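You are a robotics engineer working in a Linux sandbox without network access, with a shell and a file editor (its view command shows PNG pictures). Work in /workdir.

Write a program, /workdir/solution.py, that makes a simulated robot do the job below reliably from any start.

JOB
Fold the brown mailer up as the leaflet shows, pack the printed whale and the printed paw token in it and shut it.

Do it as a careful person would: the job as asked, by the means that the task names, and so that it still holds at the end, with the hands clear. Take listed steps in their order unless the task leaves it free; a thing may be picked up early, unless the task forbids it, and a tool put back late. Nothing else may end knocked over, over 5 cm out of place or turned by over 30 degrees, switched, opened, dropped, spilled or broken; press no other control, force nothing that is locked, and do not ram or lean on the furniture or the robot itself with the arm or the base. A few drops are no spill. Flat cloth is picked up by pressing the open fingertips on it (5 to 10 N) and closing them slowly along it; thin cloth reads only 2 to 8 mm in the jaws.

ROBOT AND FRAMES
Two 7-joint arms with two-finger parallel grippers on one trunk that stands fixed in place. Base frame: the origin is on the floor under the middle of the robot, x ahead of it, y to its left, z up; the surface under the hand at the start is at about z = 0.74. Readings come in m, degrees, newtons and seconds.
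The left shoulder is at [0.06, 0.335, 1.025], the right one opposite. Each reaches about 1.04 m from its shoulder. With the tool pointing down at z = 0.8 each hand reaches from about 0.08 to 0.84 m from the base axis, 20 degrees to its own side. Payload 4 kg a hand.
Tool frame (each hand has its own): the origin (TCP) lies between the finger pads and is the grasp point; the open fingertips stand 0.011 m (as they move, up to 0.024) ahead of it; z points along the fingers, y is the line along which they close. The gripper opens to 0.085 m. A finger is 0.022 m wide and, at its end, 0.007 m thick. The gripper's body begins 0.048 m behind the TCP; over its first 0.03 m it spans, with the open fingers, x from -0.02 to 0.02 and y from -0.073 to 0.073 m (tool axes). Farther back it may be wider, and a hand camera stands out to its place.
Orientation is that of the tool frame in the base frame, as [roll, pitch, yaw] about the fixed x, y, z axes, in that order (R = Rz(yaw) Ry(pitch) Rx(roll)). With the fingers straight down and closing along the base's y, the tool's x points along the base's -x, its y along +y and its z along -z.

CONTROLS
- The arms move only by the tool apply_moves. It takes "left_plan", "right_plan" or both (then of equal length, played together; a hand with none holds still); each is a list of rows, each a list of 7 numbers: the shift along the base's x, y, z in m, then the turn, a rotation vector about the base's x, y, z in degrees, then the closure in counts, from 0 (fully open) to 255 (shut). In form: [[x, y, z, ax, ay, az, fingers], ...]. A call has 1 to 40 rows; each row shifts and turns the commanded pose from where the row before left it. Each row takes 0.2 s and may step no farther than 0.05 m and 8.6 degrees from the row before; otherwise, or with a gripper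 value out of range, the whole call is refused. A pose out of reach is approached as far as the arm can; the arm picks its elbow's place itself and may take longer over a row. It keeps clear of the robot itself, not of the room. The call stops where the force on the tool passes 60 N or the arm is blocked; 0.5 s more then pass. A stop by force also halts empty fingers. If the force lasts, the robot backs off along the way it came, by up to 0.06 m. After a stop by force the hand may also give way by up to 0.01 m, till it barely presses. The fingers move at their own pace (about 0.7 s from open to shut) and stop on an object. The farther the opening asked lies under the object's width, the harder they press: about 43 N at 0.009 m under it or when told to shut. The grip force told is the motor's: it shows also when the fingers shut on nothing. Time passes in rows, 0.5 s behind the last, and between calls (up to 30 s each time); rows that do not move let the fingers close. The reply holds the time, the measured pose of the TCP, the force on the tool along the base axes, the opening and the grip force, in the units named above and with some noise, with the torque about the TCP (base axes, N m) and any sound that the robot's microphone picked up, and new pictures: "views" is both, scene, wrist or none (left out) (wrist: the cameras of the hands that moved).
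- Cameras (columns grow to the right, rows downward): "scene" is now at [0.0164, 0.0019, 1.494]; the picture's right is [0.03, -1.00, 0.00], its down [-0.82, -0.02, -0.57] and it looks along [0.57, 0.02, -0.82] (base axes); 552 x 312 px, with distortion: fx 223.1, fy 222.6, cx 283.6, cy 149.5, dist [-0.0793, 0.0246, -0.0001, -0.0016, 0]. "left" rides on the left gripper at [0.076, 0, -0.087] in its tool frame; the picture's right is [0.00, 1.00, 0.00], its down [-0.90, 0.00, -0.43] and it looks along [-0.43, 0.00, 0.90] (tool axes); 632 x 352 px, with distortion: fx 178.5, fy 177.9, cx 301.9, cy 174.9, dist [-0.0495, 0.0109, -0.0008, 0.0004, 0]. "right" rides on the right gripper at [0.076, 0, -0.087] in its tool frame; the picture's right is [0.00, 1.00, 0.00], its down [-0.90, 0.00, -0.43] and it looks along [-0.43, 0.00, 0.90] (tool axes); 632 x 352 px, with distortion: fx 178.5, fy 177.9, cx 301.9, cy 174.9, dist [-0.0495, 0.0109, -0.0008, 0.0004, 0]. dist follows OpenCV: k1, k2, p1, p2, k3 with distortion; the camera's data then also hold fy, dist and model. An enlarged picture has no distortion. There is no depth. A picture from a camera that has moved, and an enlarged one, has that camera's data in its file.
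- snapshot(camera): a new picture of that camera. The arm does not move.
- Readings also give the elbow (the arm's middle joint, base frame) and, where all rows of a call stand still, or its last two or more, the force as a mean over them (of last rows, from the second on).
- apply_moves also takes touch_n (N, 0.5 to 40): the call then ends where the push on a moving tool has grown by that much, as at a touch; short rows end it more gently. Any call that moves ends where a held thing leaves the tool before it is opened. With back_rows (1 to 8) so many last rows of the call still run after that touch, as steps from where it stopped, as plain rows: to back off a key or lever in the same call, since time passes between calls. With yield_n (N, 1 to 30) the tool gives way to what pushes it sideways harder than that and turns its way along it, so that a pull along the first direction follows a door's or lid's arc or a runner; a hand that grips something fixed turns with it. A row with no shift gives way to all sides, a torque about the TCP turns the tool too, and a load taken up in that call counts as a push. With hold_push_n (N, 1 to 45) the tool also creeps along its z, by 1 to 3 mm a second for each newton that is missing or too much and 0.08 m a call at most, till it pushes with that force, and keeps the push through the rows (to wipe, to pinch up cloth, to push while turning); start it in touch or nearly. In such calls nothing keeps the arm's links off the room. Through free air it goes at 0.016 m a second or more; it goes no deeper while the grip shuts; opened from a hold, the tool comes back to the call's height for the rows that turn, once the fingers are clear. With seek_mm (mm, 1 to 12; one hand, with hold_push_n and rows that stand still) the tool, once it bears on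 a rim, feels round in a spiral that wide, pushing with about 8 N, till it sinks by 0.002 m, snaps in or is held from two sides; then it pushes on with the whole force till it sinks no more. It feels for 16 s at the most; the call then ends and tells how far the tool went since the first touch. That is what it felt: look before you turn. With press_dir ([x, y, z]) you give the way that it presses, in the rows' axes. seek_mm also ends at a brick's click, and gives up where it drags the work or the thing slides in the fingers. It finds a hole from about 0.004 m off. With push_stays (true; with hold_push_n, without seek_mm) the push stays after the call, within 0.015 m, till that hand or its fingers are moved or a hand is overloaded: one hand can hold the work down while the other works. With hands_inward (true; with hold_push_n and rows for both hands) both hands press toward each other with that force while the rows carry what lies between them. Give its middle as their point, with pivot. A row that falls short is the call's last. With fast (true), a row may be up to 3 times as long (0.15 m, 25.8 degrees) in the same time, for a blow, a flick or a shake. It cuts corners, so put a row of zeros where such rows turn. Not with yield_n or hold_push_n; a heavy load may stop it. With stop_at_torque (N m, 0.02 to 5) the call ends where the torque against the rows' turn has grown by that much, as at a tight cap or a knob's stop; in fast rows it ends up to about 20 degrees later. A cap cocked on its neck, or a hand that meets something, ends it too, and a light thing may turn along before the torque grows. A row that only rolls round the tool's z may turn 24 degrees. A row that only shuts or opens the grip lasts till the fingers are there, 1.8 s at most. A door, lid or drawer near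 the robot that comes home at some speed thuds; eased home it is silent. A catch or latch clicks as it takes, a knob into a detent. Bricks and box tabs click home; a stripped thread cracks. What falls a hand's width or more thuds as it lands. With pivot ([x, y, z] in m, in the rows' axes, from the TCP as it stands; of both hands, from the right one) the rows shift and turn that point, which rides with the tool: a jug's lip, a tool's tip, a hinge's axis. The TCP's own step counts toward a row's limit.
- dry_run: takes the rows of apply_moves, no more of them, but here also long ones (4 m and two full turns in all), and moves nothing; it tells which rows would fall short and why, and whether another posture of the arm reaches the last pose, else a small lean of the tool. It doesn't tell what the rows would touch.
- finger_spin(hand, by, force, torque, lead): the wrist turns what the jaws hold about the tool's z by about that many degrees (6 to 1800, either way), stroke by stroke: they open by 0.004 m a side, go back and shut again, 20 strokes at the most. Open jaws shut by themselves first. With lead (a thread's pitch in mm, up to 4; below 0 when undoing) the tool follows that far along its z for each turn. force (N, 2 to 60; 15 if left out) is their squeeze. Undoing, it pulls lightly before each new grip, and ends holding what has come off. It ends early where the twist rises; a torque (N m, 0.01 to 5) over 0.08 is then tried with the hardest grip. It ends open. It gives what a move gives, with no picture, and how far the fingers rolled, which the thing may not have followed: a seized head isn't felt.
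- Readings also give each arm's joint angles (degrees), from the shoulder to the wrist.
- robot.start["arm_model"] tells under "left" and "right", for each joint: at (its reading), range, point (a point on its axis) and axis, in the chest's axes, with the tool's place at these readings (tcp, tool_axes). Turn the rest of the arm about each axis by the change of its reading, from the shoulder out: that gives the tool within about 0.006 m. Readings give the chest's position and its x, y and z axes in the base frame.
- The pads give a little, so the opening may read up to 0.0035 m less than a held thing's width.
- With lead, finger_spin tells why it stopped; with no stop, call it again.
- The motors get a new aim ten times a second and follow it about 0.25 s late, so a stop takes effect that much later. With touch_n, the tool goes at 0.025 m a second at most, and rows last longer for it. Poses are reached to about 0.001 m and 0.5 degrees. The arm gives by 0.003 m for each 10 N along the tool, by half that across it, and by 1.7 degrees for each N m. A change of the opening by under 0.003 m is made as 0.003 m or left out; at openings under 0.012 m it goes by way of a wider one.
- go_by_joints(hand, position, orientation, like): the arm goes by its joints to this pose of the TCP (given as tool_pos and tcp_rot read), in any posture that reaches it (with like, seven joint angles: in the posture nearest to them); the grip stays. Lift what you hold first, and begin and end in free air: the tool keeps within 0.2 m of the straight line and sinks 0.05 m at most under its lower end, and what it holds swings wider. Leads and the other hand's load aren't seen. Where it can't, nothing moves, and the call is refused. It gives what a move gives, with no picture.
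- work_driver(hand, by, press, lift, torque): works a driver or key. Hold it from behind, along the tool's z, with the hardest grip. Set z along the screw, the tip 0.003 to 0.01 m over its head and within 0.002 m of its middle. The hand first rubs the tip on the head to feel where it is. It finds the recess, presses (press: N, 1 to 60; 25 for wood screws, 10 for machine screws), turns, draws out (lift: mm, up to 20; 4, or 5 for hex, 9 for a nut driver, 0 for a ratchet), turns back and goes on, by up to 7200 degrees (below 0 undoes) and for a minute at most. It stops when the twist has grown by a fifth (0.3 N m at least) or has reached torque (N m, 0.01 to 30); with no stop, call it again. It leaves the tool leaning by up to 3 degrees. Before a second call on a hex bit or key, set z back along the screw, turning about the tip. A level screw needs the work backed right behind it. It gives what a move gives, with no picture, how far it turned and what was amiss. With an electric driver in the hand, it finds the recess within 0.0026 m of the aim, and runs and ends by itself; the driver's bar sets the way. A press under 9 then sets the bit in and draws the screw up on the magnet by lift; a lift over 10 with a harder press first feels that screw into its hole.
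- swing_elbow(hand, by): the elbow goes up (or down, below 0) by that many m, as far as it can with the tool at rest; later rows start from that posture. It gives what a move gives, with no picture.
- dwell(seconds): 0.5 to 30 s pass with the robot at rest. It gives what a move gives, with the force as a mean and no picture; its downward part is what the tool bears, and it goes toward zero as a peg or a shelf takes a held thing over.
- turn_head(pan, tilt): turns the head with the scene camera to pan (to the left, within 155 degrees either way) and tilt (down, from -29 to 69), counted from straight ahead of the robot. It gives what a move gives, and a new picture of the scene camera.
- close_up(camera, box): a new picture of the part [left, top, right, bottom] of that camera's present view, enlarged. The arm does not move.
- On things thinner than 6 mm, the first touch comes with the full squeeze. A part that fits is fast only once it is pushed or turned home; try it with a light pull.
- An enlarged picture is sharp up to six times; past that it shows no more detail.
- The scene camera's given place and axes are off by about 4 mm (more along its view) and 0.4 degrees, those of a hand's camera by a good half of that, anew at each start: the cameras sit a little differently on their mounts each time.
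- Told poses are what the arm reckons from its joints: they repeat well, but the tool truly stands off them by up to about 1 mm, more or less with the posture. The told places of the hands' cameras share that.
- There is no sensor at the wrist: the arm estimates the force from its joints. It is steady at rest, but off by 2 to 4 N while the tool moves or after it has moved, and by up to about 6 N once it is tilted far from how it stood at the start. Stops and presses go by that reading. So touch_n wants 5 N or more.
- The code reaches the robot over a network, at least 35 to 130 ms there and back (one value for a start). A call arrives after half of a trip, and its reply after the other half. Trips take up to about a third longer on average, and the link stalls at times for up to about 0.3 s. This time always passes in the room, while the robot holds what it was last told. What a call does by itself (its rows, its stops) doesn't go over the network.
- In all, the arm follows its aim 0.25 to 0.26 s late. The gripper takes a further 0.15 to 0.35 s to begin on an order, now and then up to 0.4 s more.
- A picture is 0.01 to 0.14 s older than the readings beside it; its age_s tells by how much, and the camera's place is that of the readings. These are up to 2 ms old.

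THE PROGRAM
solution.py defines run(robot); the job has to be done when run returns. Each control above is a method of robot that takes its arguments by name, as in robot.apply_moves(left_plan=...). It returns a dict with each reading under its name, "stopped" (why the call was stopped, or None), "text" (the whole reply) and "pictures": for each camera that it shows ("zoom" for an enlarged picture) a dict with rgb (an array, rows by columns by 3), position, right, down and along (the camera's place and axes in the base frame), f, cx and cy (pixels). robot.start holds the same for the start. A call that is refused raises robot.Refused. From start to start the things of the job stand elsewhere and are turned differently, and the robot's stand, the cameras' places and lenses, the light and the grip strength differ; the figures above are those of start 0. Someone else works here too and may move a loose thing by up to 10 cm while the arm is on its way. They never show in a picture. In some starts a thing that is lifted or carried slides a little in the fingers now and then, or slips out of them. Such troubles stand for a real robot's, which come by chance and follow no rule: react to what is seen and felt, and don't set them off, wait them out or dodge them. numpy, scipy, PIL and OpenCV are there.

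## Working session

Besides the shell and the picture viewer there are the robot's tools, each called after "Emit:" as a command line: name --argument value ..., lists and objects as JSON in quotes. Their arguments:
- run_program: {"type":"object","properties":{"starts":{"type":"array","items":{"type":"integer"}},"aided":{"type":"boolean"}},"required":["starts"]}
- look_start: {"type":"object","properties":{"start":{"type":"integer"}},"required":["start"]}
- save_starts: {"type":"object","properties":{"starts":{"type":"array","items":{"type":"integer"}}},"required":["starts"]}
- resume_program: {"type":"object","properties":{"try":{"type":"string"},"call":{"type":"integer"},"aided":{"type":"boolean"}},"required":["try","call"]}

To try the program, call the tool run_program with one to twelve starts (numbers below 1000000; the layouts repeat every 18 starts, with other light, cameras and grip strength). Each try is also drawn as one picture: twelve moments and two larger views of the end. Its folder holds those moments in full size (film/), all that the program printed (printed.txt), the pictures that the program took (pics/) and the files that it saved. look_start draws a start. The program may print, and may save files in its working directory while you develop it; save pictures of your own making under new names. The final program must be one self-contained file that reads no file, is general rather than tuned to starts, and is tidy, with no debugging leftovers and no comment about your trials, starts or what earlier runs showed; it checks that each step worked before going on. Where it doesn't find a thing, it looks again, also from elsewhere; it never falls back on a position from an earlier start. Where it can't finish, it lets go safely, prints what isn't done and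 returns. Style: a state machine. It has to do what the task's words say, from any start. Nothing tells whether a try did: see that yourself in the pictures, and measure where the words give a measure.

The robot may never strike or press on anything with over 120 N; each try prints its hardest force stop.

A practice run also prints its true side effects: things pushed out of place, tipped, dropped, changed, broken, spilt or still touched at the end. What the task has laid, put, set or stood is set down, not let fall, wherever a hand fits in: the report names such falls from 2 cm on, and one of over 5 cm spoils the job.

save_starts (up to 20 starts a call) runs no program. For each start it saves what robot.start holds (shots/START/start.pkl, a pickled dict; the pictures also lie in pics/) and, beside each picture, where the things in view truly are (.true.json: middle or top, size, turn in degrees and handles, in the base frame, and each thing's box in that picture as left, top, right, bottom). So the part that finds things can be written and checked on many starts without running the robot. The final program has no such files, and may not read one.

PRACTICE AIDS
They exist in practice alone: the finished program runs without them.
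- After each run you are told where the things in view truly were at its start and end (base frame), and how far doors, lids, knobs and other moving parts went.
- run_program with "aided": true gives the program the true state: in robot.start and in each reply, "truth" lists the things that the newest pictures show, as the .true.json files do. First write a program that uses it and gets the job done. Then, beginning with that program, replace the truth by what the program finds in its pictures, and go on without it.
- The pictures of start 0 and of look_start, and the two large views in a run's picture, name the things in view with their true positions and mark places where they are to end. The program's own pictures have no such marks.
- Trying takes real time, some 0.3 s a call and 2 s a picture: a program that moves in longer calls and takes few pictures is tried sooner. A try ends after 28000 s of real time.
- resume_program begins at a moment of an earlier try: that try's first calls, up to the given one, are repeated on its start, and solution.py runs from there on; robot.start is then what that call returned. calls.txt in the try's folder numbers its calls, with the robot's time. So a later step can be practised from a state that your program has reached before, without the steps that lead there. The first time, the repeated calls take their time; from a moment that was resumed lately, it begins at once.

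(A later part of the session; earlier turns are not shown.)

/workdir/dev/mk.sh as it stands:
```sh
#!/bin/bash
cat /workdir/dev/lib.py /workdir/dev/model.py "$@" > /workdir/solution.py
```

Emit:
run_program --starts '[25,26,45]' --aided true

```text
start 25: the program ran to its end; ended at 827 s after 404 calls; force stops 0; side effects: none; picture: runs/063_start25/film.png
truly, at the start (base frame, m): brown mailer middle [0.491, -0.026, 0.741], turned -71.0 degrees; printed whale middle [0.544, 0.299, 0.748], turned 109.0 degrees; brown mailer inside top [0.494, -0.025, 0.743], turned -71.0 degrees; printed paw token middle [0.533, -0.3, 0.748], turned -55.0 degrees; brown mailer right inner wall middle [0.548, -0.195, 0.741], turned to -0.0 degrees (shut 90.0, open 0.0); brown mailer left back ear middle [0.531, 0.094, 0.741], turned to 0.0 degrees (shut 90.0, open 0.0); brown mailer right wall top middle [0.538, -0.164, 0.741], turned to -0.0 degrees (shut 90.0, open 0.0); brown mailer right front ear middle [0.451, -0.147, 0.741], turned to -0.0 degrees (shut 90.0, open 0.0); brown mailer left inner wall middle [0.433, 0.142, 0.741], turned to -0.0 degrees (shut 90.0, open 0.0); brown mailer left wall top middle [0.443, 0.112, 0.741], turned to -0.0 degrees (shut 90.0, open 0.0); brown mailer right outer wall middle [0.527, -0.133, 0.741], turned to -0.0 degrees (shut 90.0, open 0.0); brown mailer left lid wing middle [0.607, 0.112, 0.741], turned to 0.0 degrees (shut 90.0, open 0.0); brown mailer left outer wall middle [0.454, 0.081, 0.741], turned to -0.0 degrees (shut 90.0, open 0.0); brown mailer right back ear middle [0.596, -0.097, 0.741], turned to 0.0 degrees (shut 90.0, open 0.0); brown mailer back wall middle [0.565, -0.001, 0.741],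 turned to -0.0 degrees (shut 90.0, open 0.0); brown mailer left front ear middle [0.385, 0.044, 0.741], turned to -0.0 degrees (shut 90.0, open 0.0)
truly, at the end (base frame, m): brown mailer middle [0.497, -0.001, 0.741], turned -108.0 degrees; printed whale middle [0.504, 0.026, 0.751], turned -20.0 degrees; brown mailer inside top [0.501, -0.002, 0.743], turned -108.0 degrees; printed paw token middle [0.481, -0.03, 0.751], turned -28.0 degrees; brown mailer left wall top middle [0.522, 0.076, 0.8], turned to 94.1 degrees (shut 90.0, open 0.0); brown mailer right wall top middle [0.473, -0.077, 0.8], turned to 94.1 degrees (shut 90.0, open 0.0); brown mailer left outer wall middle [0.523, 0.079, 0.771], turned to 89.6 degrees (shut 90.0, open 0.0); brown mailer right outer wall middle [0.472, -0.08, 0.771], turned to 89.5 degrees (shut 90.0, open 0.0); brown mailer left inner wall middle [0.521, 0.072, 0.771], turned to 85.2 degrees (shut 90.0, open 0.0); brown mailer left lid wing middle [0.521, 0.066, 0.777], turned to 92.9 degrees (shut 90.0, open 0.0); brown mailer right inner wall middle [0.474, -0.073, 0.771], turned to 85.2 degrees (shut 90.0, open 0.0); brown mailer right lid wing middle [0.477, -0.069, 0.777], turned to 92.3 degrees (shut 90.0, open 0.0); shipping box middle [0.754, -0.39, 0.77], turned -138.0 degrees; brown mailer lid middle [0.498, -0.001, 0.798], turned to 91.4 degrees (shut 90.0, open 0.0); brown mailer front wall middle [0.45, 0.014, 0.771], turned to 89.3 degrees (shut 90.0, open 0.0); brown mailer tuck flap middle [0.453, 0.013, 0.77], turned to 88.2 degrees (shut 90.0, open 0.0)
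truly, parts that move: brown mailer right inner wall turns from 90 (shut) to 0 (open) degrees: -0 at the start, -0 to 100.8 on the way, 85.2 at the end; brown mailer left back ear turns from 90 (shut) to 0 (open) degrees: 0 at the start, -32.4 to 158.9 on the way, 89.4 at the end; brown mailer right wall top turns from 90 (shut) to 0 (open) degrees: -0 at the start, -0.4 to 98.3 on the way, 94.1 at the end; brown mailer right front ear turns from 90 (shut) to 0 (open) degrees: -0 at the start, -17 to 158.6 on the way, 89.4 at the end; brown mailer left inner wall turns from 90 (shut) to 0 (open) degrees: -0 at the start, -0 to 110.9 on the way, 85.2 at the end; brown mailer left wall top turns from 90 (shut) to 0 (open) degrees: -0 at the start, -0 to 98.5 on the way, 94.1 at the end; brown mailer right outer wall turns from 90 (shut) to 0 (open) degrees: -0 at the start, -0 to 90.5 on the way, 89.5 at the end; brown mailer left lid wing turns from 90 (shut) to 0 (open) degrees: 0 at the start, 0 to 158.2 on the way, 92.9 at the end
inject a
dropped whale
pack the whale: the thing slipped out of the left hand
pack the whale: the whale is not under the hand
dropped token
pack the token: the thing slipped out of the right hand
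The mailer is folded, packed and shut.
real 1259s

start 26: the program ran to its end; ended at 855 s after 403 calls; force stops 0; side effects: none; picture: runs/063_start26/film.png
truly, at the start (base frame, m): brown mailer middle [0.484, 0.007, 0.741], turned -116.0 degrees; printed whale middle [0.518, 0.287, 0.748], turned -65.0 degrees; brown mailer inside top [0.487, 0.005, 0.743], turned -116.0 degrees; printed paw token middle [0.56, -0.301, 0.748], turned -72.0 degrees; brown mailer right back ear middle [0.508, -0.118, 0.741], turned to 0.0 degrees (shut 90.0, open 0.0); brown mailer right lid wing middle [0.581, -0.146, 0.741], turned to 0.0 degrees (shut 90.0, open 0.0); brown mailer right inner wall middle [0.405, -0.152, 0.741], turned to -0.0 degrees (shut 90.0, open 0.0); brown mailer right wall top middle [0.419, -0.124, 0.741], turned to -0.0 degrees (shut 90.0, open 0.0); brown mailer right outer wall middle [0.433, -0.094, 0.741], turned to -0.0 degrees (shut 90.0, open 0.0); brown mailer back wall middle [0.554, -0.028, 0.741], turned to -0.0 degrees (shut 90.0, open 0.0); brown mailer lid middle [0.623, -0.062, 0.741], turned to -0.0 degrees (shut 90.0, open 0.0); brown mailer right front ear middle [0.37, -0.049, 0.741], turned to -0.0 degrees (shut 90.0, open 0.0); brown mailer tuck flap middle [0.688, -0.095, 0.741], turned to -0.0 degrees (shut 90.0, open 0.0); brown mailer left inner wall middle [0.563, 0.166, 0.741], turned to -0.0 degrees (shut 90.0, open 0.0); brown mailer left front ear middle [0.46, 0.132, 0.741], turned to -0.0 degrees (shut 90.0, open 0.0); shipping box middle [0.744, -0.272, 0.77], turned -132.0 degrees
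truly, at the end (base frame, m): brown mailer middle [0.498, -0.062, 0.741], turned -106.0 degrees; printed whale middle [0.512, -0.028, 0.751], turned -10.0 degrees; brown mailer inside top [0.502, -0.063, 0.743], turned -106.0 degrees; printed paw token middle [0.481, -0.08, 0.751], turned -92.0 degrees; brown mailer right wall top middle [0.476, -0.139, 0.8], turned to 94.1 degrees (shut 90.0, open 0.0); brown mailer left wall top middle [0.52, 0.015, 0.8], turned to 94.1 degrees (shut 90.0, open 0.0); brown mailer right outer wall middle [0.475, -0.142, 0.771], turned to 89.5 degrees (shut 90.0, open 0.0); brown mailer left outer wall middle [0.521, 0.018, 0.771], turned to 89.6 degrees (shut 90.0, open 0.0); brown mailer right inner wall middle [0.477, -0.135, 0.771], turned to 85.2 degrees (shut 90.0, open 0.0); brown mailer right lid wing middle [0.48, -0.131, 0.777], turned to 92.5 degrees (shut 90.0, open 0.0); brown mailer left inner wall middle [0.519, 0.012, 0.771], turned to 85.2 degrees (shut 90.0, open 0.0); brown mailer left lid wing middle [0.519, 0.006, 0.777], turned to 92.7 degrees (shut 90.0, open 0.0); shipping box middle [0.744, -0.272, 0.77], turned -132.0 degrees; brown mailer lid middle [0.498, -0.062, 0.798], turned to 91.5 degrees (shut 90.0, open 0.0); brown mailer front wall middle [0.45, -0.048, 0.771], turned to 89.3 degrees (shut 90.0, open 0.0); brown mailer back wall middle [0.544, -0.075, 0.771], turned to 91.1 degrees (shut 90.0, open 0.0)
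truly, parts that move: brown mailer right back ear turns from 90 (shut) to 0 (open) degrees: 0 at the start, -27.9 to 155.9 on the way, 89.4 at the end; brown mailer right lid wing turns from 90 (shut) to 0 (open) degrees: 0 at the start, -0.9 to 157 on the way, 92.5 at the end; brown mailer right inner wall turns from 90 (shut) to 0 (open) degrees: -0 at the start, -0 to 109 on the way, 85.2 at the end; brown mailer right wall top turns from 90 (shut) to 0 (open) degrees: -0 at the start, -0.4 to 98 on the way, 94.1 at the end; brown mailer right outer wall turns from 90 (shut) to 0 (open) degrees: -0 at the start, -0 to 90.4 on the way, 89.5 at the end; brown mailer back wall turns from 90 (shut) to 0 (open) degrees: -0 at the start, -0 to 148.3 on the way, 91.1 at the end; brown mailer lid turns from 90 (shut) to 0 (open) degrees: -0 at the start, -5.2 to 91.5 on the way, 91.5 at the end; brown mailer right front ear turns from 90 (shut) to 0 (open) degrees: -0 at the start, -11 to 158.1 on the way, 89.4 at the end
inject b
dropped whale
pack the whale: the thing slipped out of the left hand
dropped token
pack the token: the thing slipped out of the right hand
pack the token: the token is not under the hand
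The mailer is folded, packed and shut.
real 1251s

start 45: the program ran to its end; ended at 670 s after 340 calls; force stops 0; side effects: none; picture: runs/063_start45/film.png
truly, at the start (base frame, m): brown mailer middle [0.476, -0.149, 0.741], turned -66.0 degrees; printed whale middle [0.551, 0.257, 0.748], turned 123.0 degrees; brown mailer inside top [0.479, -0.147, 0.743], turned -66.0 degrees; printed paw token middle [0.509, -0.398, 0.748], turned -86.0 degrees; brown mailer left lid wing middle [0.58, -0.001, 0.741], turned to 0.0 degrees (shut 90.0, open 0.0); brown mailer left back ear middle [0.505, -0.025, 0.741], turned to 0.0 degrees (shut 90.0, open 0.0); brown mailer left inner wall middle [0.404, 0.014, 0.741], turned to -0.0 degrees (shut 90.0, open 0.0); brown mailer left wall top middle [0.417, -0.015, 0.741], turned to -0.0 degrees (shut 90.0, open 0.0); brown mailer left outer wall middle [0.43, -0.046, 0.741], turned to -0.0 degrees (shut 90.0, open 0.0); brown mailer right front ear middle [0.446, -0.273, 0.741], turned to -0.0 degrees (shut 90.0, open 0.0); brown mailer lid middle [0.618, -0.086, 0.741], turned to -0.0 degrees (shut 90.0, open 0.0); brown mailer tuck flap middle [0.685, -0.057, 0.741], turned to -0.0 degrees (shut 90.0, open 0.0); brown mailer back wall middle [0.548, -0.117, 0.741], turned to -0.0 degrees (shut 90.0, open 0.0); brown mailer right wall top middle [0.535, -0.282, 0.741], turned to -0.0 degrees (shut 90.0, open 0.0); brown mailer right inner wall middle [0.547, -0.312, 0.741], turned to -0.0 degrees (shut 90.0, open 0.0); brown mailer right outer wall middle [0.521, -0.252, 0.741], turned to -0.0 degrees (shut 90.0, open 0.0)
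truly, at the end (base frame, m): brown mailer middle [0.477, -0.048, 0.741], turned -89.0 degrees; printed whale middle [0.468, 0.094, 0.748], turned 0.0 degrees; brown mailer inside top [0.481, -0.048, 0.743], turned -89.0 degrees; printed paw token middle [0.509, -0.398, 0.748], turned -86.0 degrees; brown mailer left lid wing middle [0.526, 0.046, 0.848], turned to 0.0 degrees (shut 90.0, open 0.0); brown mailer right lid wing middle [0.529, -0.141, 0.848], turned to 0.0 degrees (shut 90.0, open 0.0); shipping box middle [0.645, -0.419, 0.77], turned 89.0 degrees; brown mailer right wall top middle [0.479, -0.129, 0.8], turned to 94.4 degrees (shut 90.0, open 0.0); brown mailer left wall top middle [0.476, 0.032, 0.8], turned to 93.6 degrees (shut 90.0, open 0.0); brown mailer right outer wall middle [0.479, -0.132, 0.771], turned to 89.5 degrees (shut 90.0, open 0.0); brown mailer left outer wall middle [0.476, 0.035, 0.771], turned to 89.6 degrees (shut 90.0, open 0.0); brown mailer right back ear middle [0.507, -0.128, 0.77], turned to 89.4 degrees (shut 90.0, open 0.0); brown mailer right inner wall middle [0.478, -0.125, 0.771], turned to 84.9 degrees (shut 90.0, open 0.0); brown mailer left inner wall middle [0.476, 0.028, 0.771], turned to 85.7 degrees (shut 90.0, open 0.0); brown mailer tuck flap middle [0.528, -0.047, 0.921], turned to 0.9 degrees (shut 90.0, open 0.0); brown mailer lid middle [0.527, -0.047, 0.848], turned to -0.1 degrees (shut 90.0, open 0.0)
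truly, parts that move: brown mailer left lid wing turns from 90 (shut) to 0 (open) degrees: 0 at the start, 0 to 0 on the way, 0 at the end; brown mailer left back ear turns from 90 (shut) to 0 (open) degrees: 0 at the start, -29.4 to 158.1 on the way, 89.8 at the end; brown mailer left inner wall turns from 90 (shut) to 0 (open) degrees: -0 at the start, -0 to 109.1 on the way, 85.7 at the end; brown mailer left wall top turns from 90 (shut) to 0 (open) degrees: -0 at the start, -0 to 98.1 on the way, 93.6 at the end; brown mailer left outer wall turns from 90 (shut) to 0 (open) degrees: -0 at the start, -0 to 90.5 on the way, 89.6 at the end; brown mailer right front ear turns from 90 (shut) to 0 (open) degrees: -0 at the start, -13.8 to 160.5 on the way, 89.4 at the end; brown mailer lid turns from 90 (shut) to 0 (open) degrees: -0 at the start, -0.1 to 11.2 on the way, -0.1 at the end; brown mailer tuck flap turns from 90 (shut) to 0 (open) degrees: -0 at the start, -0 to 3 on the way, 0.9 at the end
inject c
dropped whale
pack the whale: the thing slipped out of the left hand
pack the whale: the fingers land on the whale
pack the whale: the fingers land on the whale
pack the whale: the fingers land on the whale
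pack the whale: the fingers land on the whale
pack the whale: the fingers land on the whale
Not done: pack the whale; pack the token; crease the tuck flap; fold the left wing in; fold the right wing in; shut the lid
real 957s
```

```bash
cd /workdir; ls; wc -l src/*; cat src/mk.sh; ls tries 2>/dev/null | tail -20
```

```text
__pycache__
dev
pics
runs
shots
solution.py
src
start0
tmp
  230 src/a_geo.py
  143 src/b_arms.py
  231 src/c1_view.py
  164 src/c2_fit.py
  211 src/c3_eyes.py
   65 src/c_stub.py
  469 src/d_moves.py
  152 src/e_job.py
   10 src/mk.sh
  149 src/z_hook.py
 1824 total
#!/bin/bash
# mk.sh stub|dev|final ['extra python']
cd /workdir/src
case $1 in
stub) cat a_geo.py b_arms.py c_stub.py d_moves.py e_job.py z_hook.py;;
dev) cat a_geo.py b_arms.py c1_view.py c2_fit.py c3_eyes.py d_moves.py e_job.py z_hook.py;;
final) cat a_geo.py b_arms.py c1_view.py c2_fit.py c3_eyes.py d_moves.py e_job.py;;
esac > /workdir/solution.py
[ -n "$2" ] && echo "$2" >> /workdir/solution.py
python3 -m py_compile /workdir/solution.py
```

```bash
cd /workdir; cat src/d_moves.py
```

```text
# ----------------------------------------------------------------------------------- folding

class Folder:
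    """The handwork on the mailer. Each piece of it starts and ends with both hands parked."""

    def __init__(self, link, hands, eyes):
        self.link, self.hands, self.eyes = link, hands, eyes
        self.left, self.right = hands[1], hands[-1]
        self.clicked = set()

    @property
    def folds(self):
        return self.eyes.folds

    @staticmethod
    def way_in(hand, gap):
        """From the lookout to above the floor, in front of the standing lid."""
        s = hand.side
        return [tips_at((-30, 180 * s, 170), from_side(s, 70), gap),
                tips_at((-25, 40 * s, 120), from_front(84), gap)]

    def arrive(self, hand, *poses):
        """Brings a hand close to the mailer. If the other is free, it checks that nobody has moved it."""
        hand.move(*poses, still=1)
        self.eyes.confirm(self.hands[-hand.side])

    def leave_tray(self, hand):
        hand.lift(100)
        hand.park(*self.way_in(hand, hand.aim.gap)[::-1])

    def slide(self, goal):
        """Drags the mailer to the goal under the open fingertips."""
        hand, start = self.left, self.link.frame
        # The card lags behind the fingertips, turns only while it travels, and swings when pulled sideways.
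        way = (np.array(goal) - start) * (1.09, 1.09, 0, 1.5)
        way[3] += 0.055 * way[1] * (self.folds['back'] < 50)
        bend = way / 2
        if np.hypot(*way[:2]) < 12 * max(1, min(5, abs(way[3]))):
            bend[0] += 40 if goal.x < self.eyes.edge + 70 else -30
        way[:2] += 3 * unit((way - bend)[:2])
        pose = resting(tips_at((0, 0, 0), from_front(82, max(0, -way[3]) - start.yaw), 85))
        self.arrive(hand, self.way_in(hand, 85)[0], pose.shifted(z=100), pose.shifted(z=65))
        hand.move(pose.shifted(z=6), step=20, still=1)
        hand.move(pose.shifted(z=-8), step=4, still=1)
        hand.move(*[start.pose_to_local(Frame(*(start + shift)).pose_to_base(pose.shifted(z=-8)))
                    for shift in (bend, way)], step=10, turn=2, still=1)
        self.link.frame = goal
        self.leave_tray(hand)

    # The front and back walls are raised with the front wall over the table's edge.

    @staticmethod
    def behind_lid(s, angle):
        """The fingertips behind the tuck flap, with the back wall at this angle."""
        return pushing('tuck', {'back': angle}, 226, 50 * s, from_side(s, 31.6, -10))

    def hold_floor(self, force=35):
        pose = resting(tips_at((22, 0, 0), edgewise(-1, 62)))
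        self.arrive(self.right, pose.shifted(z=90), pose.shifted(z=25))
        self.right.hold_down(pose, force)

    def lift_lid(self):
        """Tips the blank on the table's edge to get a finger under the lid, and creases it up."""
        left, right = self.left, self.right
        under = resting(tips_at((226, 50, 0), from_side(1, 31.6, -10)), 4)
        v = np.clip(-self.link.frame.y - 10, -50, 50)
        lever = resting(tips_at((-88, v, 0), from_front(45), 60))
        self.arrive(left, under.shifted(8, 60, 60), under.shifted(8, 60, 6))
        right.move(tips_at((-30, -120, 150), from_front(80, -30), 60), lever.shifted(z=70),
                   lever.shifted(z=6))
        right.move(lever.shifted(z=-11), step=3, still=1)
        left.move(under, step=15)
        right.move(lever.shifted(z=15), step=4)
        right.move(lever.shifted(z=60))
        self.hold_floor()
        left.move(*[self.behind_lid(1, a) for a in (15, 22, 30, 40, 50, 60, 74)], still=1)
        left.move(*[self.behind_lid(1, a) for a in (60, 45, 30, 22)], still=1)
        left.park(left.pose.shifted(0, 130, 30))
        right.lift(80)
        right.park()

    def raise_front(self):
        """Lifts the front wall from below and folds it well past upright, for it springs back."""
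        left, right = self.left, self.right
        R, v = from_front(55), np.clip(20 - self.link.frame.y, 0, 55)

        def lifting(angle):
            edge = outer_face('front', {'front': angle}, -107.5, v)
            return tips_at(edge + 16 * R[:, 2] + 11 * R[:, 0], R)

        def folding(angle):
            return pushing('front', {'front': angle}, -91, v, R)

        now = self.folds['front']
        path = [lifting(a) for a in (-3, 5, 15, 25, 35, 45) if a > now - 25]
        path += [folding(a) for a in (55, 65, 80, 95, 110, 125, 136, 145) if a > min(now - 25, 50)]
        way = [tips_at((0, 190, 150), from_front(90, 45)), tips_at((-90, v + 50, 100), from_front(70))]
        self.hold_floor()
        left.move(*way, path[0].shifted(-15, 0, 35))
        left.move(path[0].shifted(-15), path[0], step=15)
        left.move(*path[1:], still=1)
        self.link.wait(15)
        left.move(*[folding(a) for a in (125, 110, 95, 80, 65)], still=1)
        left.park(left.pose.shifted(z=60), *way[::-1])
        right.lift(80)
        right.park()

    def raise_back(self):
        """Leans the lid over the floor, then walks the fingertips down to the back wall."""
        left, right = self.left, self.right
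        high, low = from_side(1, 31.6, -10), tool_axes((-0.35, -0.55, -0.76), (0, -1, 1))

        def folding(angle, u, v, share):
            panel = 'tuck' if u > 203 else 'lid' if u > 108 else 'back'
            return pushing(panel, {'back': angle}, u, v, blend(high, low, share))

        # Half folded, the blank tips back on to its lid unless one hand or the other keeps it from that.
        path = [self.behind_lid(1, a) for a in np.linspace(max(self.folds['back'] - 12, 6), 100, 9)]
        tippy = self.folds['back'] < 50
        if tippy:
            self.hold_floor(15)
        left.move(path[0].shifted(-12, 115, 30), *path[:2], still=1)
        if tippy:
            right.lift(50)
        pin = resting(tips_at((0, -165, 0), from_side(-1, 65), 55))
        right.move(pin.shifted(z=50), pin.shifted(z=25))
        right.hold_down(pin)
        left.move(*path[2:], still=1)
        left.move(*[folding(*at) for at in (
            (110, 226, 50, 0.3), (120, 215, 45, 0.6), (125, 190, 40, 1), (128, 160, 30, 1),
            (130, 130, 25, 1), (130, 94, 20, 1), (140, 94, 20, 1), (150, 94, 20, 1), (158, 94, 20, 1))], still=1)
        self.link.wait(15)
        left.move(*[folding(*at) for at in (
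            (148, 94, 20, 1), (135, 94, 20, 1), (120, 100, 20, 1), (105, 130, 25, 1), (92, 180, 40, 1),
            (80, 215, 50, 0.6))], self.behind_lid(1, 65), still=1)
        left.park(left.pose.shifted(v=130))
        right.lift(60)
        right.park()

    # From here on the mailer stands wholly on the table.

    def pin_floor(self, hand):
        pose = resting(tips_at((-8, 25 * hand.side, 0), from_front(86), 40))
        self.arrive(hand, *self.way_in(hand, 40), pose.shifted(z=70))
        hand.move(pose.shifted(z=20), step=25)
        hand.hold_down(pose)

    def fold_ears(self, s):
        """Folds both ears of one side in, against their walls and back."""
        hand, holder = self.hands[s], self.hands[-s]
        self.pin_floor(holder)
        for wall, end in (('back', 1), ('front', -1)):
            ear = f'{SIDES[s]} {wall} ear'

            def folding(angle):
                R = from_side(s, 40, -end * np.interp(angle, (0, 60, 160), (8, 5, -14)))
                return resting(pushing(ear, {wall: 87, ear: angle}, 62 * end, 111 * s, R), 6.5)

            path = [folding(a) for a in (-32, 0, 20, 40, 60, 80, 100, 120, 140, 168)]
            hand.move(path[0].shifted(0, 35 * s, 45), path[0].shifted(0, 35 * s, 15), *path, still=30)
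            hand.move(*path[-2:3:-1], path[4].shifted(0, 35 * s, 15), still=1)
        tidy = tips_at((0, 70 * s, 14), from_side(s, 40), 36)
        hand.move(tidy.shifted(0, 50 * s, 5), tidy, tidy.shifted(0, 50 * s, 5), step=15, still=1)
        hand.park()
        self.leave_tray(holder)

    def square_back(self):
        """Pushes the back wall upright again, so that its ears lie within the side walls."""
        hand, holder = self.right, self.left
        self.pin_floor(holder)
        start = min(self.folds['back'] - 15, 60)
        path = [self.behind_lid(-1, a) for a in np.linspace(start, 94, 5)]
        hand.move(path[0].shifted(0, -110, 20), *path, still=5)
        hand.move(*[self.behind_lid(-1, a) for a in (85, 75, 65)], step=4, still=1)
        hand.park(hand.pose.shifted(v=-130))
        self.leave_tray(holder)

    def roll_side(self, s):
        """Raises a side wall, rolls it over the ears and presses its tabs into their slots."""
        hand, holder = self.hands[s], self.hands[-s]
        outer, top, inner = (f'{SIDES[s]} {name}' for name in ('outer', 'top', 'inner'))

        def rolling(wall, roll=11, lean=58, gap=0):
            over = min(90, max(roll / 2, roll - 10))
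            return pushing(inner, {outer: wall, top: over, inner: roll - over}, -15, 191 * s,
                           edgewise(s, 90 - lean), gap, -s if gap else 0)

        def raising(wall, lean=58, gap=80):
            return pushing(outer, {outer: wall}, -15, 124 * s, edgewise(s, 90 - lean), gap, s)

        def pinching(angle, reach, height, clear):
            inside = outer_face(inner, {outer: 90, top: 90, inner: angle}, -10, s * (149 + reach))
            span = inside - (-10, s * (84.5 + clear), height)
            lean = np.degrees(np.arctan2(span[2], abs(span[1])))
            return tips_at(inside - span / 2, edgewise(s, 90 - lean), np.linalg.norm(span))

        def astride(gap, height):
            return tips_at((-10, s * (84.7 - max(gap, 10) / 2), height), from_front(), gap)

        if self.folds[top] < 20:
            under = resting(tips_at((-15, 191 * s, 0), edgewise(s, 32)), 4)
            way = [under.shifted(z=150, back=20), under.shifted(0, 32 * s, 48), under.shifted(0, 32 * s, 8)]
            rise = [rolling(a) for a in (10, 20, 30, 45, 60, 75, 90)]
            roll = [rolling(90, *at) for at in ((12, 58, 8), (20, 56, 30), (30, 52, 55), (50, 45, 70), (70, 36, 68))]
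        else:
            # A flap that is creased already would curl up, so the lower finger lifts the outer wall itself.
            under = resting(raising(30), 10)
            way = [under.shifted(z=90, back=90), under.shifted(back=80), under.shifted(back=50)]
            rise = [raising(a) for a in (35, 45, 60, 75, 90)]
            roll = [raising(90, 45, 74), raising(90, 34, 68)]

        # The holder takes the front wall and tips the tray, which lifts the flap off the table.
        around = tips_at((-54, -28 * s, 37), from_side(-s, 60), 64)
        held = tips_at((-49, -28 * s, 37), from_side(-s, 60)).shifted(back=-0.5)
        self.arrive(hand, *way)
        holder.move(around.shifted(z=110, back=20), around.shifted(back=50), around)
        holder.move(held, step=3, still=4)
        holder.move(held.turned((s, 0, 0), 10, np.array([0, -84 * s, 0])), turn=2, still=1)
        hand.move(under, step=12)
        holder.move(held.shifted(z=-1), turn=2, still=1)

        clicks = self.link.clicks
        hand.move(*rise, still=1)
        hand.move(*roll, rolling(90, 90, 27, 62), step=8, still=2)
        hand.move(pinching(15, 40, 33, 2), pinching(30, 40, 28, 0), pinching(45, 42, 23, 0),
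                  astride(35, 19), astride(28, 19), step=4, still=2)
        hand.move(astride(24, 20), astride(20, 22), astride(16, 24), step=1.5, still=2)

        # Pinched hard, pushed down and rocked, the inner wall creeps down till its tabs click in.
        for _ in range(3):
            hand.move(astride(13, 25), astride(8, 23), step=1.5, still=5)
            hand.move(astride(8, 13), step=1.5, still=2)
            hand.grip(3)
            for _ in range(2):
                hand.press(35)
                pinch = hand.pose._replace(R=from_front())
                if self.link.clicks == clicks:
                    hand.move(*[pinch.turned((s, 0, 0), tilt, pinch.shifted(z=-24).p)
                                for tilt in (-6, 6, -6, 6, 0)], turn=2, still=1)
                if self.link.clicks > clicks:
                    break
            hand.move(pinch.shifted(z=9), step=3)
            if self.link.clicks > clicks:
                break
            hand.grip(13)
        hand.grip(30)
        hand.lift(55)
        on_top = tips_at((-5, 78.5 * s, WALL_TOP), from_front())
        hand.move(on_top.shifted(z=12).opened(30))
        hand.grip(0, still=4)
        hand.feel_down(on_top)
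        hand.press(30, rows=8)
        if self.link.clicks > clicks:
            self.clicked.add(s)
        hand.lift(60)
        hand.park(tips_at((-30, 170 * s, 150), from_front(90, 30 * s)))
        holder.grip(40)
        holder.lift(20, back=70)
        holder.park()

    # The lid's flaps.

    def hold_lid(self):
        around = tips_at((50, -58, 100), from_side(-1, 20)).opened(50)
        self.arrive(self.right, around.shifted(back=130), around)
        self.right.grip(0, still=5)

    def release_lid(self):
        self.right.grip(40)
        self.right.lift(0, back=110)
        self.right.park()

    def hold_rim(self):
        """The left hand pins the tray by its side wall, outside the way of the lid."""
        pose = tips_at((-2, 88.5, 61.4), from_side(-1, 108.5), 52)
        self.arrive(self.left, *[tips_at((-10, 230, 200), from_front(90, yaw), 52) for yaw in (90, 180, 270)],
                    pose.shifted(z=10, back=50))
        self.left.hold_down(pose)

    def release_rim(self):
        self.left.lift(40, back=20)
        self.left.park(*[tips_at((-10, 230, 200), from_front(90, yaw), 52) for yaw in (270, 180, 90)])

    def fold_tuck(self):
        """Creases the tuck flap only briefly: its spring is what holds the lid shut."""
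        def folding(angle):
            return pushing('tuck', {**TRAY, 'tuck': angle}, 238, -15, from_front())

        way = [tips_at((0, 190, 260), from_side(1, 70)), tips_at((50, 20, 260), from_front())]
        self.hold_lid()
        self.left.move(*way, folding(-20).shifted(z=60), folding(-20))
        self.left.move(*[folding(a) for a in (0, 20, 40, 60, 80, 100, 138)], still=1)
        self.left.move(*[folding(a) for a in (100, 80, 60, 40)], still=1)
        self.left.lift(40)
        self.left.park(*way[::-1])
        self.release_lid()

    def fold_wing(self, s):
        """Folds a wing in so far that it springs back to just inside square."""
        hand, wing = self.hands[s], f'{SIDES[s]} wing'
        most, give = (163, 0) if s > 0 else (160, 9)

        def folding(angle):
            R = from_side(s, 20, -np.interp(angle, (0, 60, 160), (8, 5, -16)))
            lid = give * cs(angle)[0] * (angle > 5)
            return pushing(wing, {**TRAY, 'lid': lid, wing: angle}, 156, 108 * s, R)

        self.hold_lid() if s > 0 else self.hold_rim()
        path = [folding(a) for a in (-25, 0, 20, 40, 60, 80, 100, 120, most)]
        hand.move(path[0].shifted(-20, 65 * s, 60), path[0].shifted(0, 45 * s, 10), *path, still=30)
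        hand.move(*path[-2:3:-1], path[4].shifted(0, 45 * s, 10), still=1)
        hand.park()
        self.release_lid() if s > 0 else self.release_rim()

    def shut(self):
        """Tips the lid with the jaws astride it, pinches the tuck flap in and pushes it home."""
        hand = self.right

        def astride(angle, down, gap=85):
            on_lid = outer_face('lid', {**TRAY, 'back': 91.3, 'lid': angle}, 202.5 - down, -36)
            return tips_at(on_lid - (gap / 2, 0, 0), from_side(-1, 90), gap)

        self.hold_rim()
        hand.move(tips_at((0, -170, 260), from_side(-1, 90), 85), astride(-8, 14).shifted(z=70),
                  astride(-8, 14), still=1)
        if hand.move(*[astride(a, 14) for a in (0, 12, 24, 36, 48)], step=8, still=1, touch_n=12):
            raise Trouble('a wing catches on the side wall')
        hand.move(*[astride(48, 14, gap) for gap in (75, 65, 53)], step=3, still=3)
        hand.move(astride(48, 25, 53), astride(48, 36, 53), astride(48, 42, 50), astride(48, 47, 46),
                  step=2, still=3)
        if hand.move(*[astride(*at, 46) for at in ((54, 49), (60, 51), (66, 50), (72, 36), (79, 24))],
                     step=3, touch_n=20):
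            raise Trouble('the tuck flap catches')
        hand.move(astride(87, 19, 46), astride(94, 19, 46), step=3, still=1)
        self.link.wait(10)
        hand.move(*[astride(a, 19, 46) for a in (90, 85, 80, 70)], step=1, still=1)
        hand.lift(60)
        hand.park()
        self.release_rim()


# ----------------------------------------------------------------------------------- packing

FINGER_ROOM = [(-22, 22, -66, 66)]
HAND_ROOM = [(-22, 22, -75, 75), (-105, 45, -45, 45)]


class Packer:
    """Picks the printed things up from the table and sets them down."""

    def __init__(self, link, hands, eyes):
        self.link, self.hands, self.eyes = link, hands, eyes

    def grip_yaw(self, thing, hand):
        """The hand's yaw for the grip: along the whale, or where the fingers have most room."""
        frame, seen = self.link.frame, self.eyes.things[thing]
        if thing is WHALE:
            return seen.yaw - frame.yaw
        low = frame.to_local(self.eyes.clutter) - frame.to_local(seen.place)
        tall = frame.to_local(OUTLINE.located(frame, self.eyes.folds, OUTLINE.cut)) - frame.to_local(seen.place)

        def room(yaw):
            turn = rotation(UP, yaw)
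            return min(clearance(low @ turn, FINGER_ROOM), clearance(tall @ turn, HAND_ROOM)) - 0.05 * abs(yaw)

        return max(hand.side * np.arange(0, 180, 15), key=room)

    @staticmethod
    def way_round(hand, now, yaw):
        """Yaws that lead from now to this yaw the way that keeps the last joint within its range."""
        joint = hand.read('joint angles')[6]
        goal = np.clip(wrap(joint - hand.side * (yaw - now)), -168, 168)
        return np.linspace(now, now + hand.side * (joint - goal), 4)

    def pick(self, thing):
        """Grips the thing and lifts it. Returns the hand, its yaw and the grip's height."""
        frame = self.link.frame
        place = frame.to_local(self.eyes.things[thing].place)
        hand = self.hands[1 if place[1] > 0 else -1]
        gap, yaw = thing.width + 26, hand.side * 90

        def above(height, yaw):
            return tips_at((*place[:2], height), from_front(90, yaw), gap)

        # Look from above, turn, and look again from close by till the thing is seen to lie still.
        hand.move(above(130, yaw), still=2)
        for height in (70, 40, 40, 40, 40, 40):
            before, place = place, frame.to_local(self.eyes.find_from_hand(thing, hand).place)
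            yaws = self.way_round(hand, yaw, self.grip_yaw(thing, hand))
            if hand.pose.p[2] < 80 and np.linalg.norm(place - before) < 4 and abs(yaws[-1] - yaw) < 8:
                break
            yaw = yaws[-1]
            hand.move(*[above(max(height, 80 * (abs(yaw - yaws[0]) > 20)), y) for y in yaws],
                      above(height, yaw), still=2)
            hand.resync()
        else:
            raise Trouble(f'the {thing.name} does not lie still')

        grasp = resting(above(0, yaw)._replace(gap=thing.width), 3).opened(gap)
        if hand.move(grasp.shifted(z=20), grasp, step=5, still=1, touch_n=10):
            raise Trouble(f'the fingers land on the {thing.name}')
        self.eyes.confirm(self.hands[-hand.side])
        hand.grip(0, still=5)
        if hand.width < 10:
            raise Trouble(f'the fingers miss the {thing.name}')
        hand.carrying = True
        hand.move(hand.pose.shifted(z=12), step=6)
        return hand, yaw, grasp.p[2]

    @staticmethod
    def set_down(hand, pose):
        """Lowers the thing till it rests and lets go. Returns False if it catches high up."""
        if not hand.move(pose.shifted(z=6), step=5, touch_n=7):
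            hand.move(pose.shifted(z=-2), step=2, still=1, touch_n=6)
        if hand.pose.p[2] > pose.p[2] + 20:
            return False
        hand.carrying = False
        hand.grip(hand.width + 9, still=4)
        return True

    def search_tray(self, thing):
        """Looks whether a thing that is nowhere on the table has slipped into the tray."""
        for hand in self.hands.values():
            way = Folder.way_in(hand, 85)[0], tips_at((15, 20 * hand.side, 95), from_front(100), 85)
            hand.move(*way, still=2)
            found = self.eyes.find_in_tray(thing, hand)
            hand.park(way[0])
            if found:
                return self.eyes.note_stowed(thing)
        raise Trouble(f'the {thing.name} is not in sight')

    def pack(self, thing):
        if thing not in self.eyes.things:
            self.eyes.search_table()
        if thing not in self.eyes.things:
            return self.search_tray(thing)
        hand, yaw, height = self.pick(thing)
        u, v = thing.slot
        start = hand.pose
        clear = start.shifted(0, hand.side * max(0, 235 - abs(start.p[1])), 30)
        way = [start.shifted(z=20),
               *[Pose(clear.p, from_front(90, y)) for y in np.linspace(yaw, 30 * hand.side, 4)],
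               Pose(np.array([u, 185 * hand.side, height + 85]), from_front(84))]
        hand.move(*way[:-1], step=15)
        hand.move(way[-1], step=25)
        # The hand leans away from the lid, and its links away from the side wall.
        R = rotation((1, 0, 0), 13 * np.sign(v)) @ from_front(84)
        for shift in (0, -7, 7, -13, 13):
            pose = Pose(np.array([u + shift, v, height + CARD + 2]), R)
            hand.move(pose.shifted(z=80), step=25, still=2)
            if self.set_down(hand, pose):
                break
            hand.move(hand.pose.shifted(z=height + 85 - hand.pose.p[2]), step=15)
        else:
            hand.move(*way[::-1], step=20)
            self.set_down(hand, start.shifted(z=-12))
            raise Trouble(f'the {thing.name} does not go into the tray')
        self.eyes.note_stowed(thing)
        hand.lift(100)
        hand.park(*Folder.way_in(hand, hand.aim.gap)[::-1])


def clearance(points, boxes, enough=25):
    """How far the points stay from the boxes (u from, u to, v from, v to); below zero inside."""
    gaps = [np.max([u0 - points[:, 0], points[:, 0] - u1, v0 - points[:, 1], points[:, 1] - v1], 0)
            for u0, u1, v0, v1 in boxes]
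    return np.concatenate([[enough], *gaps]).min()
```

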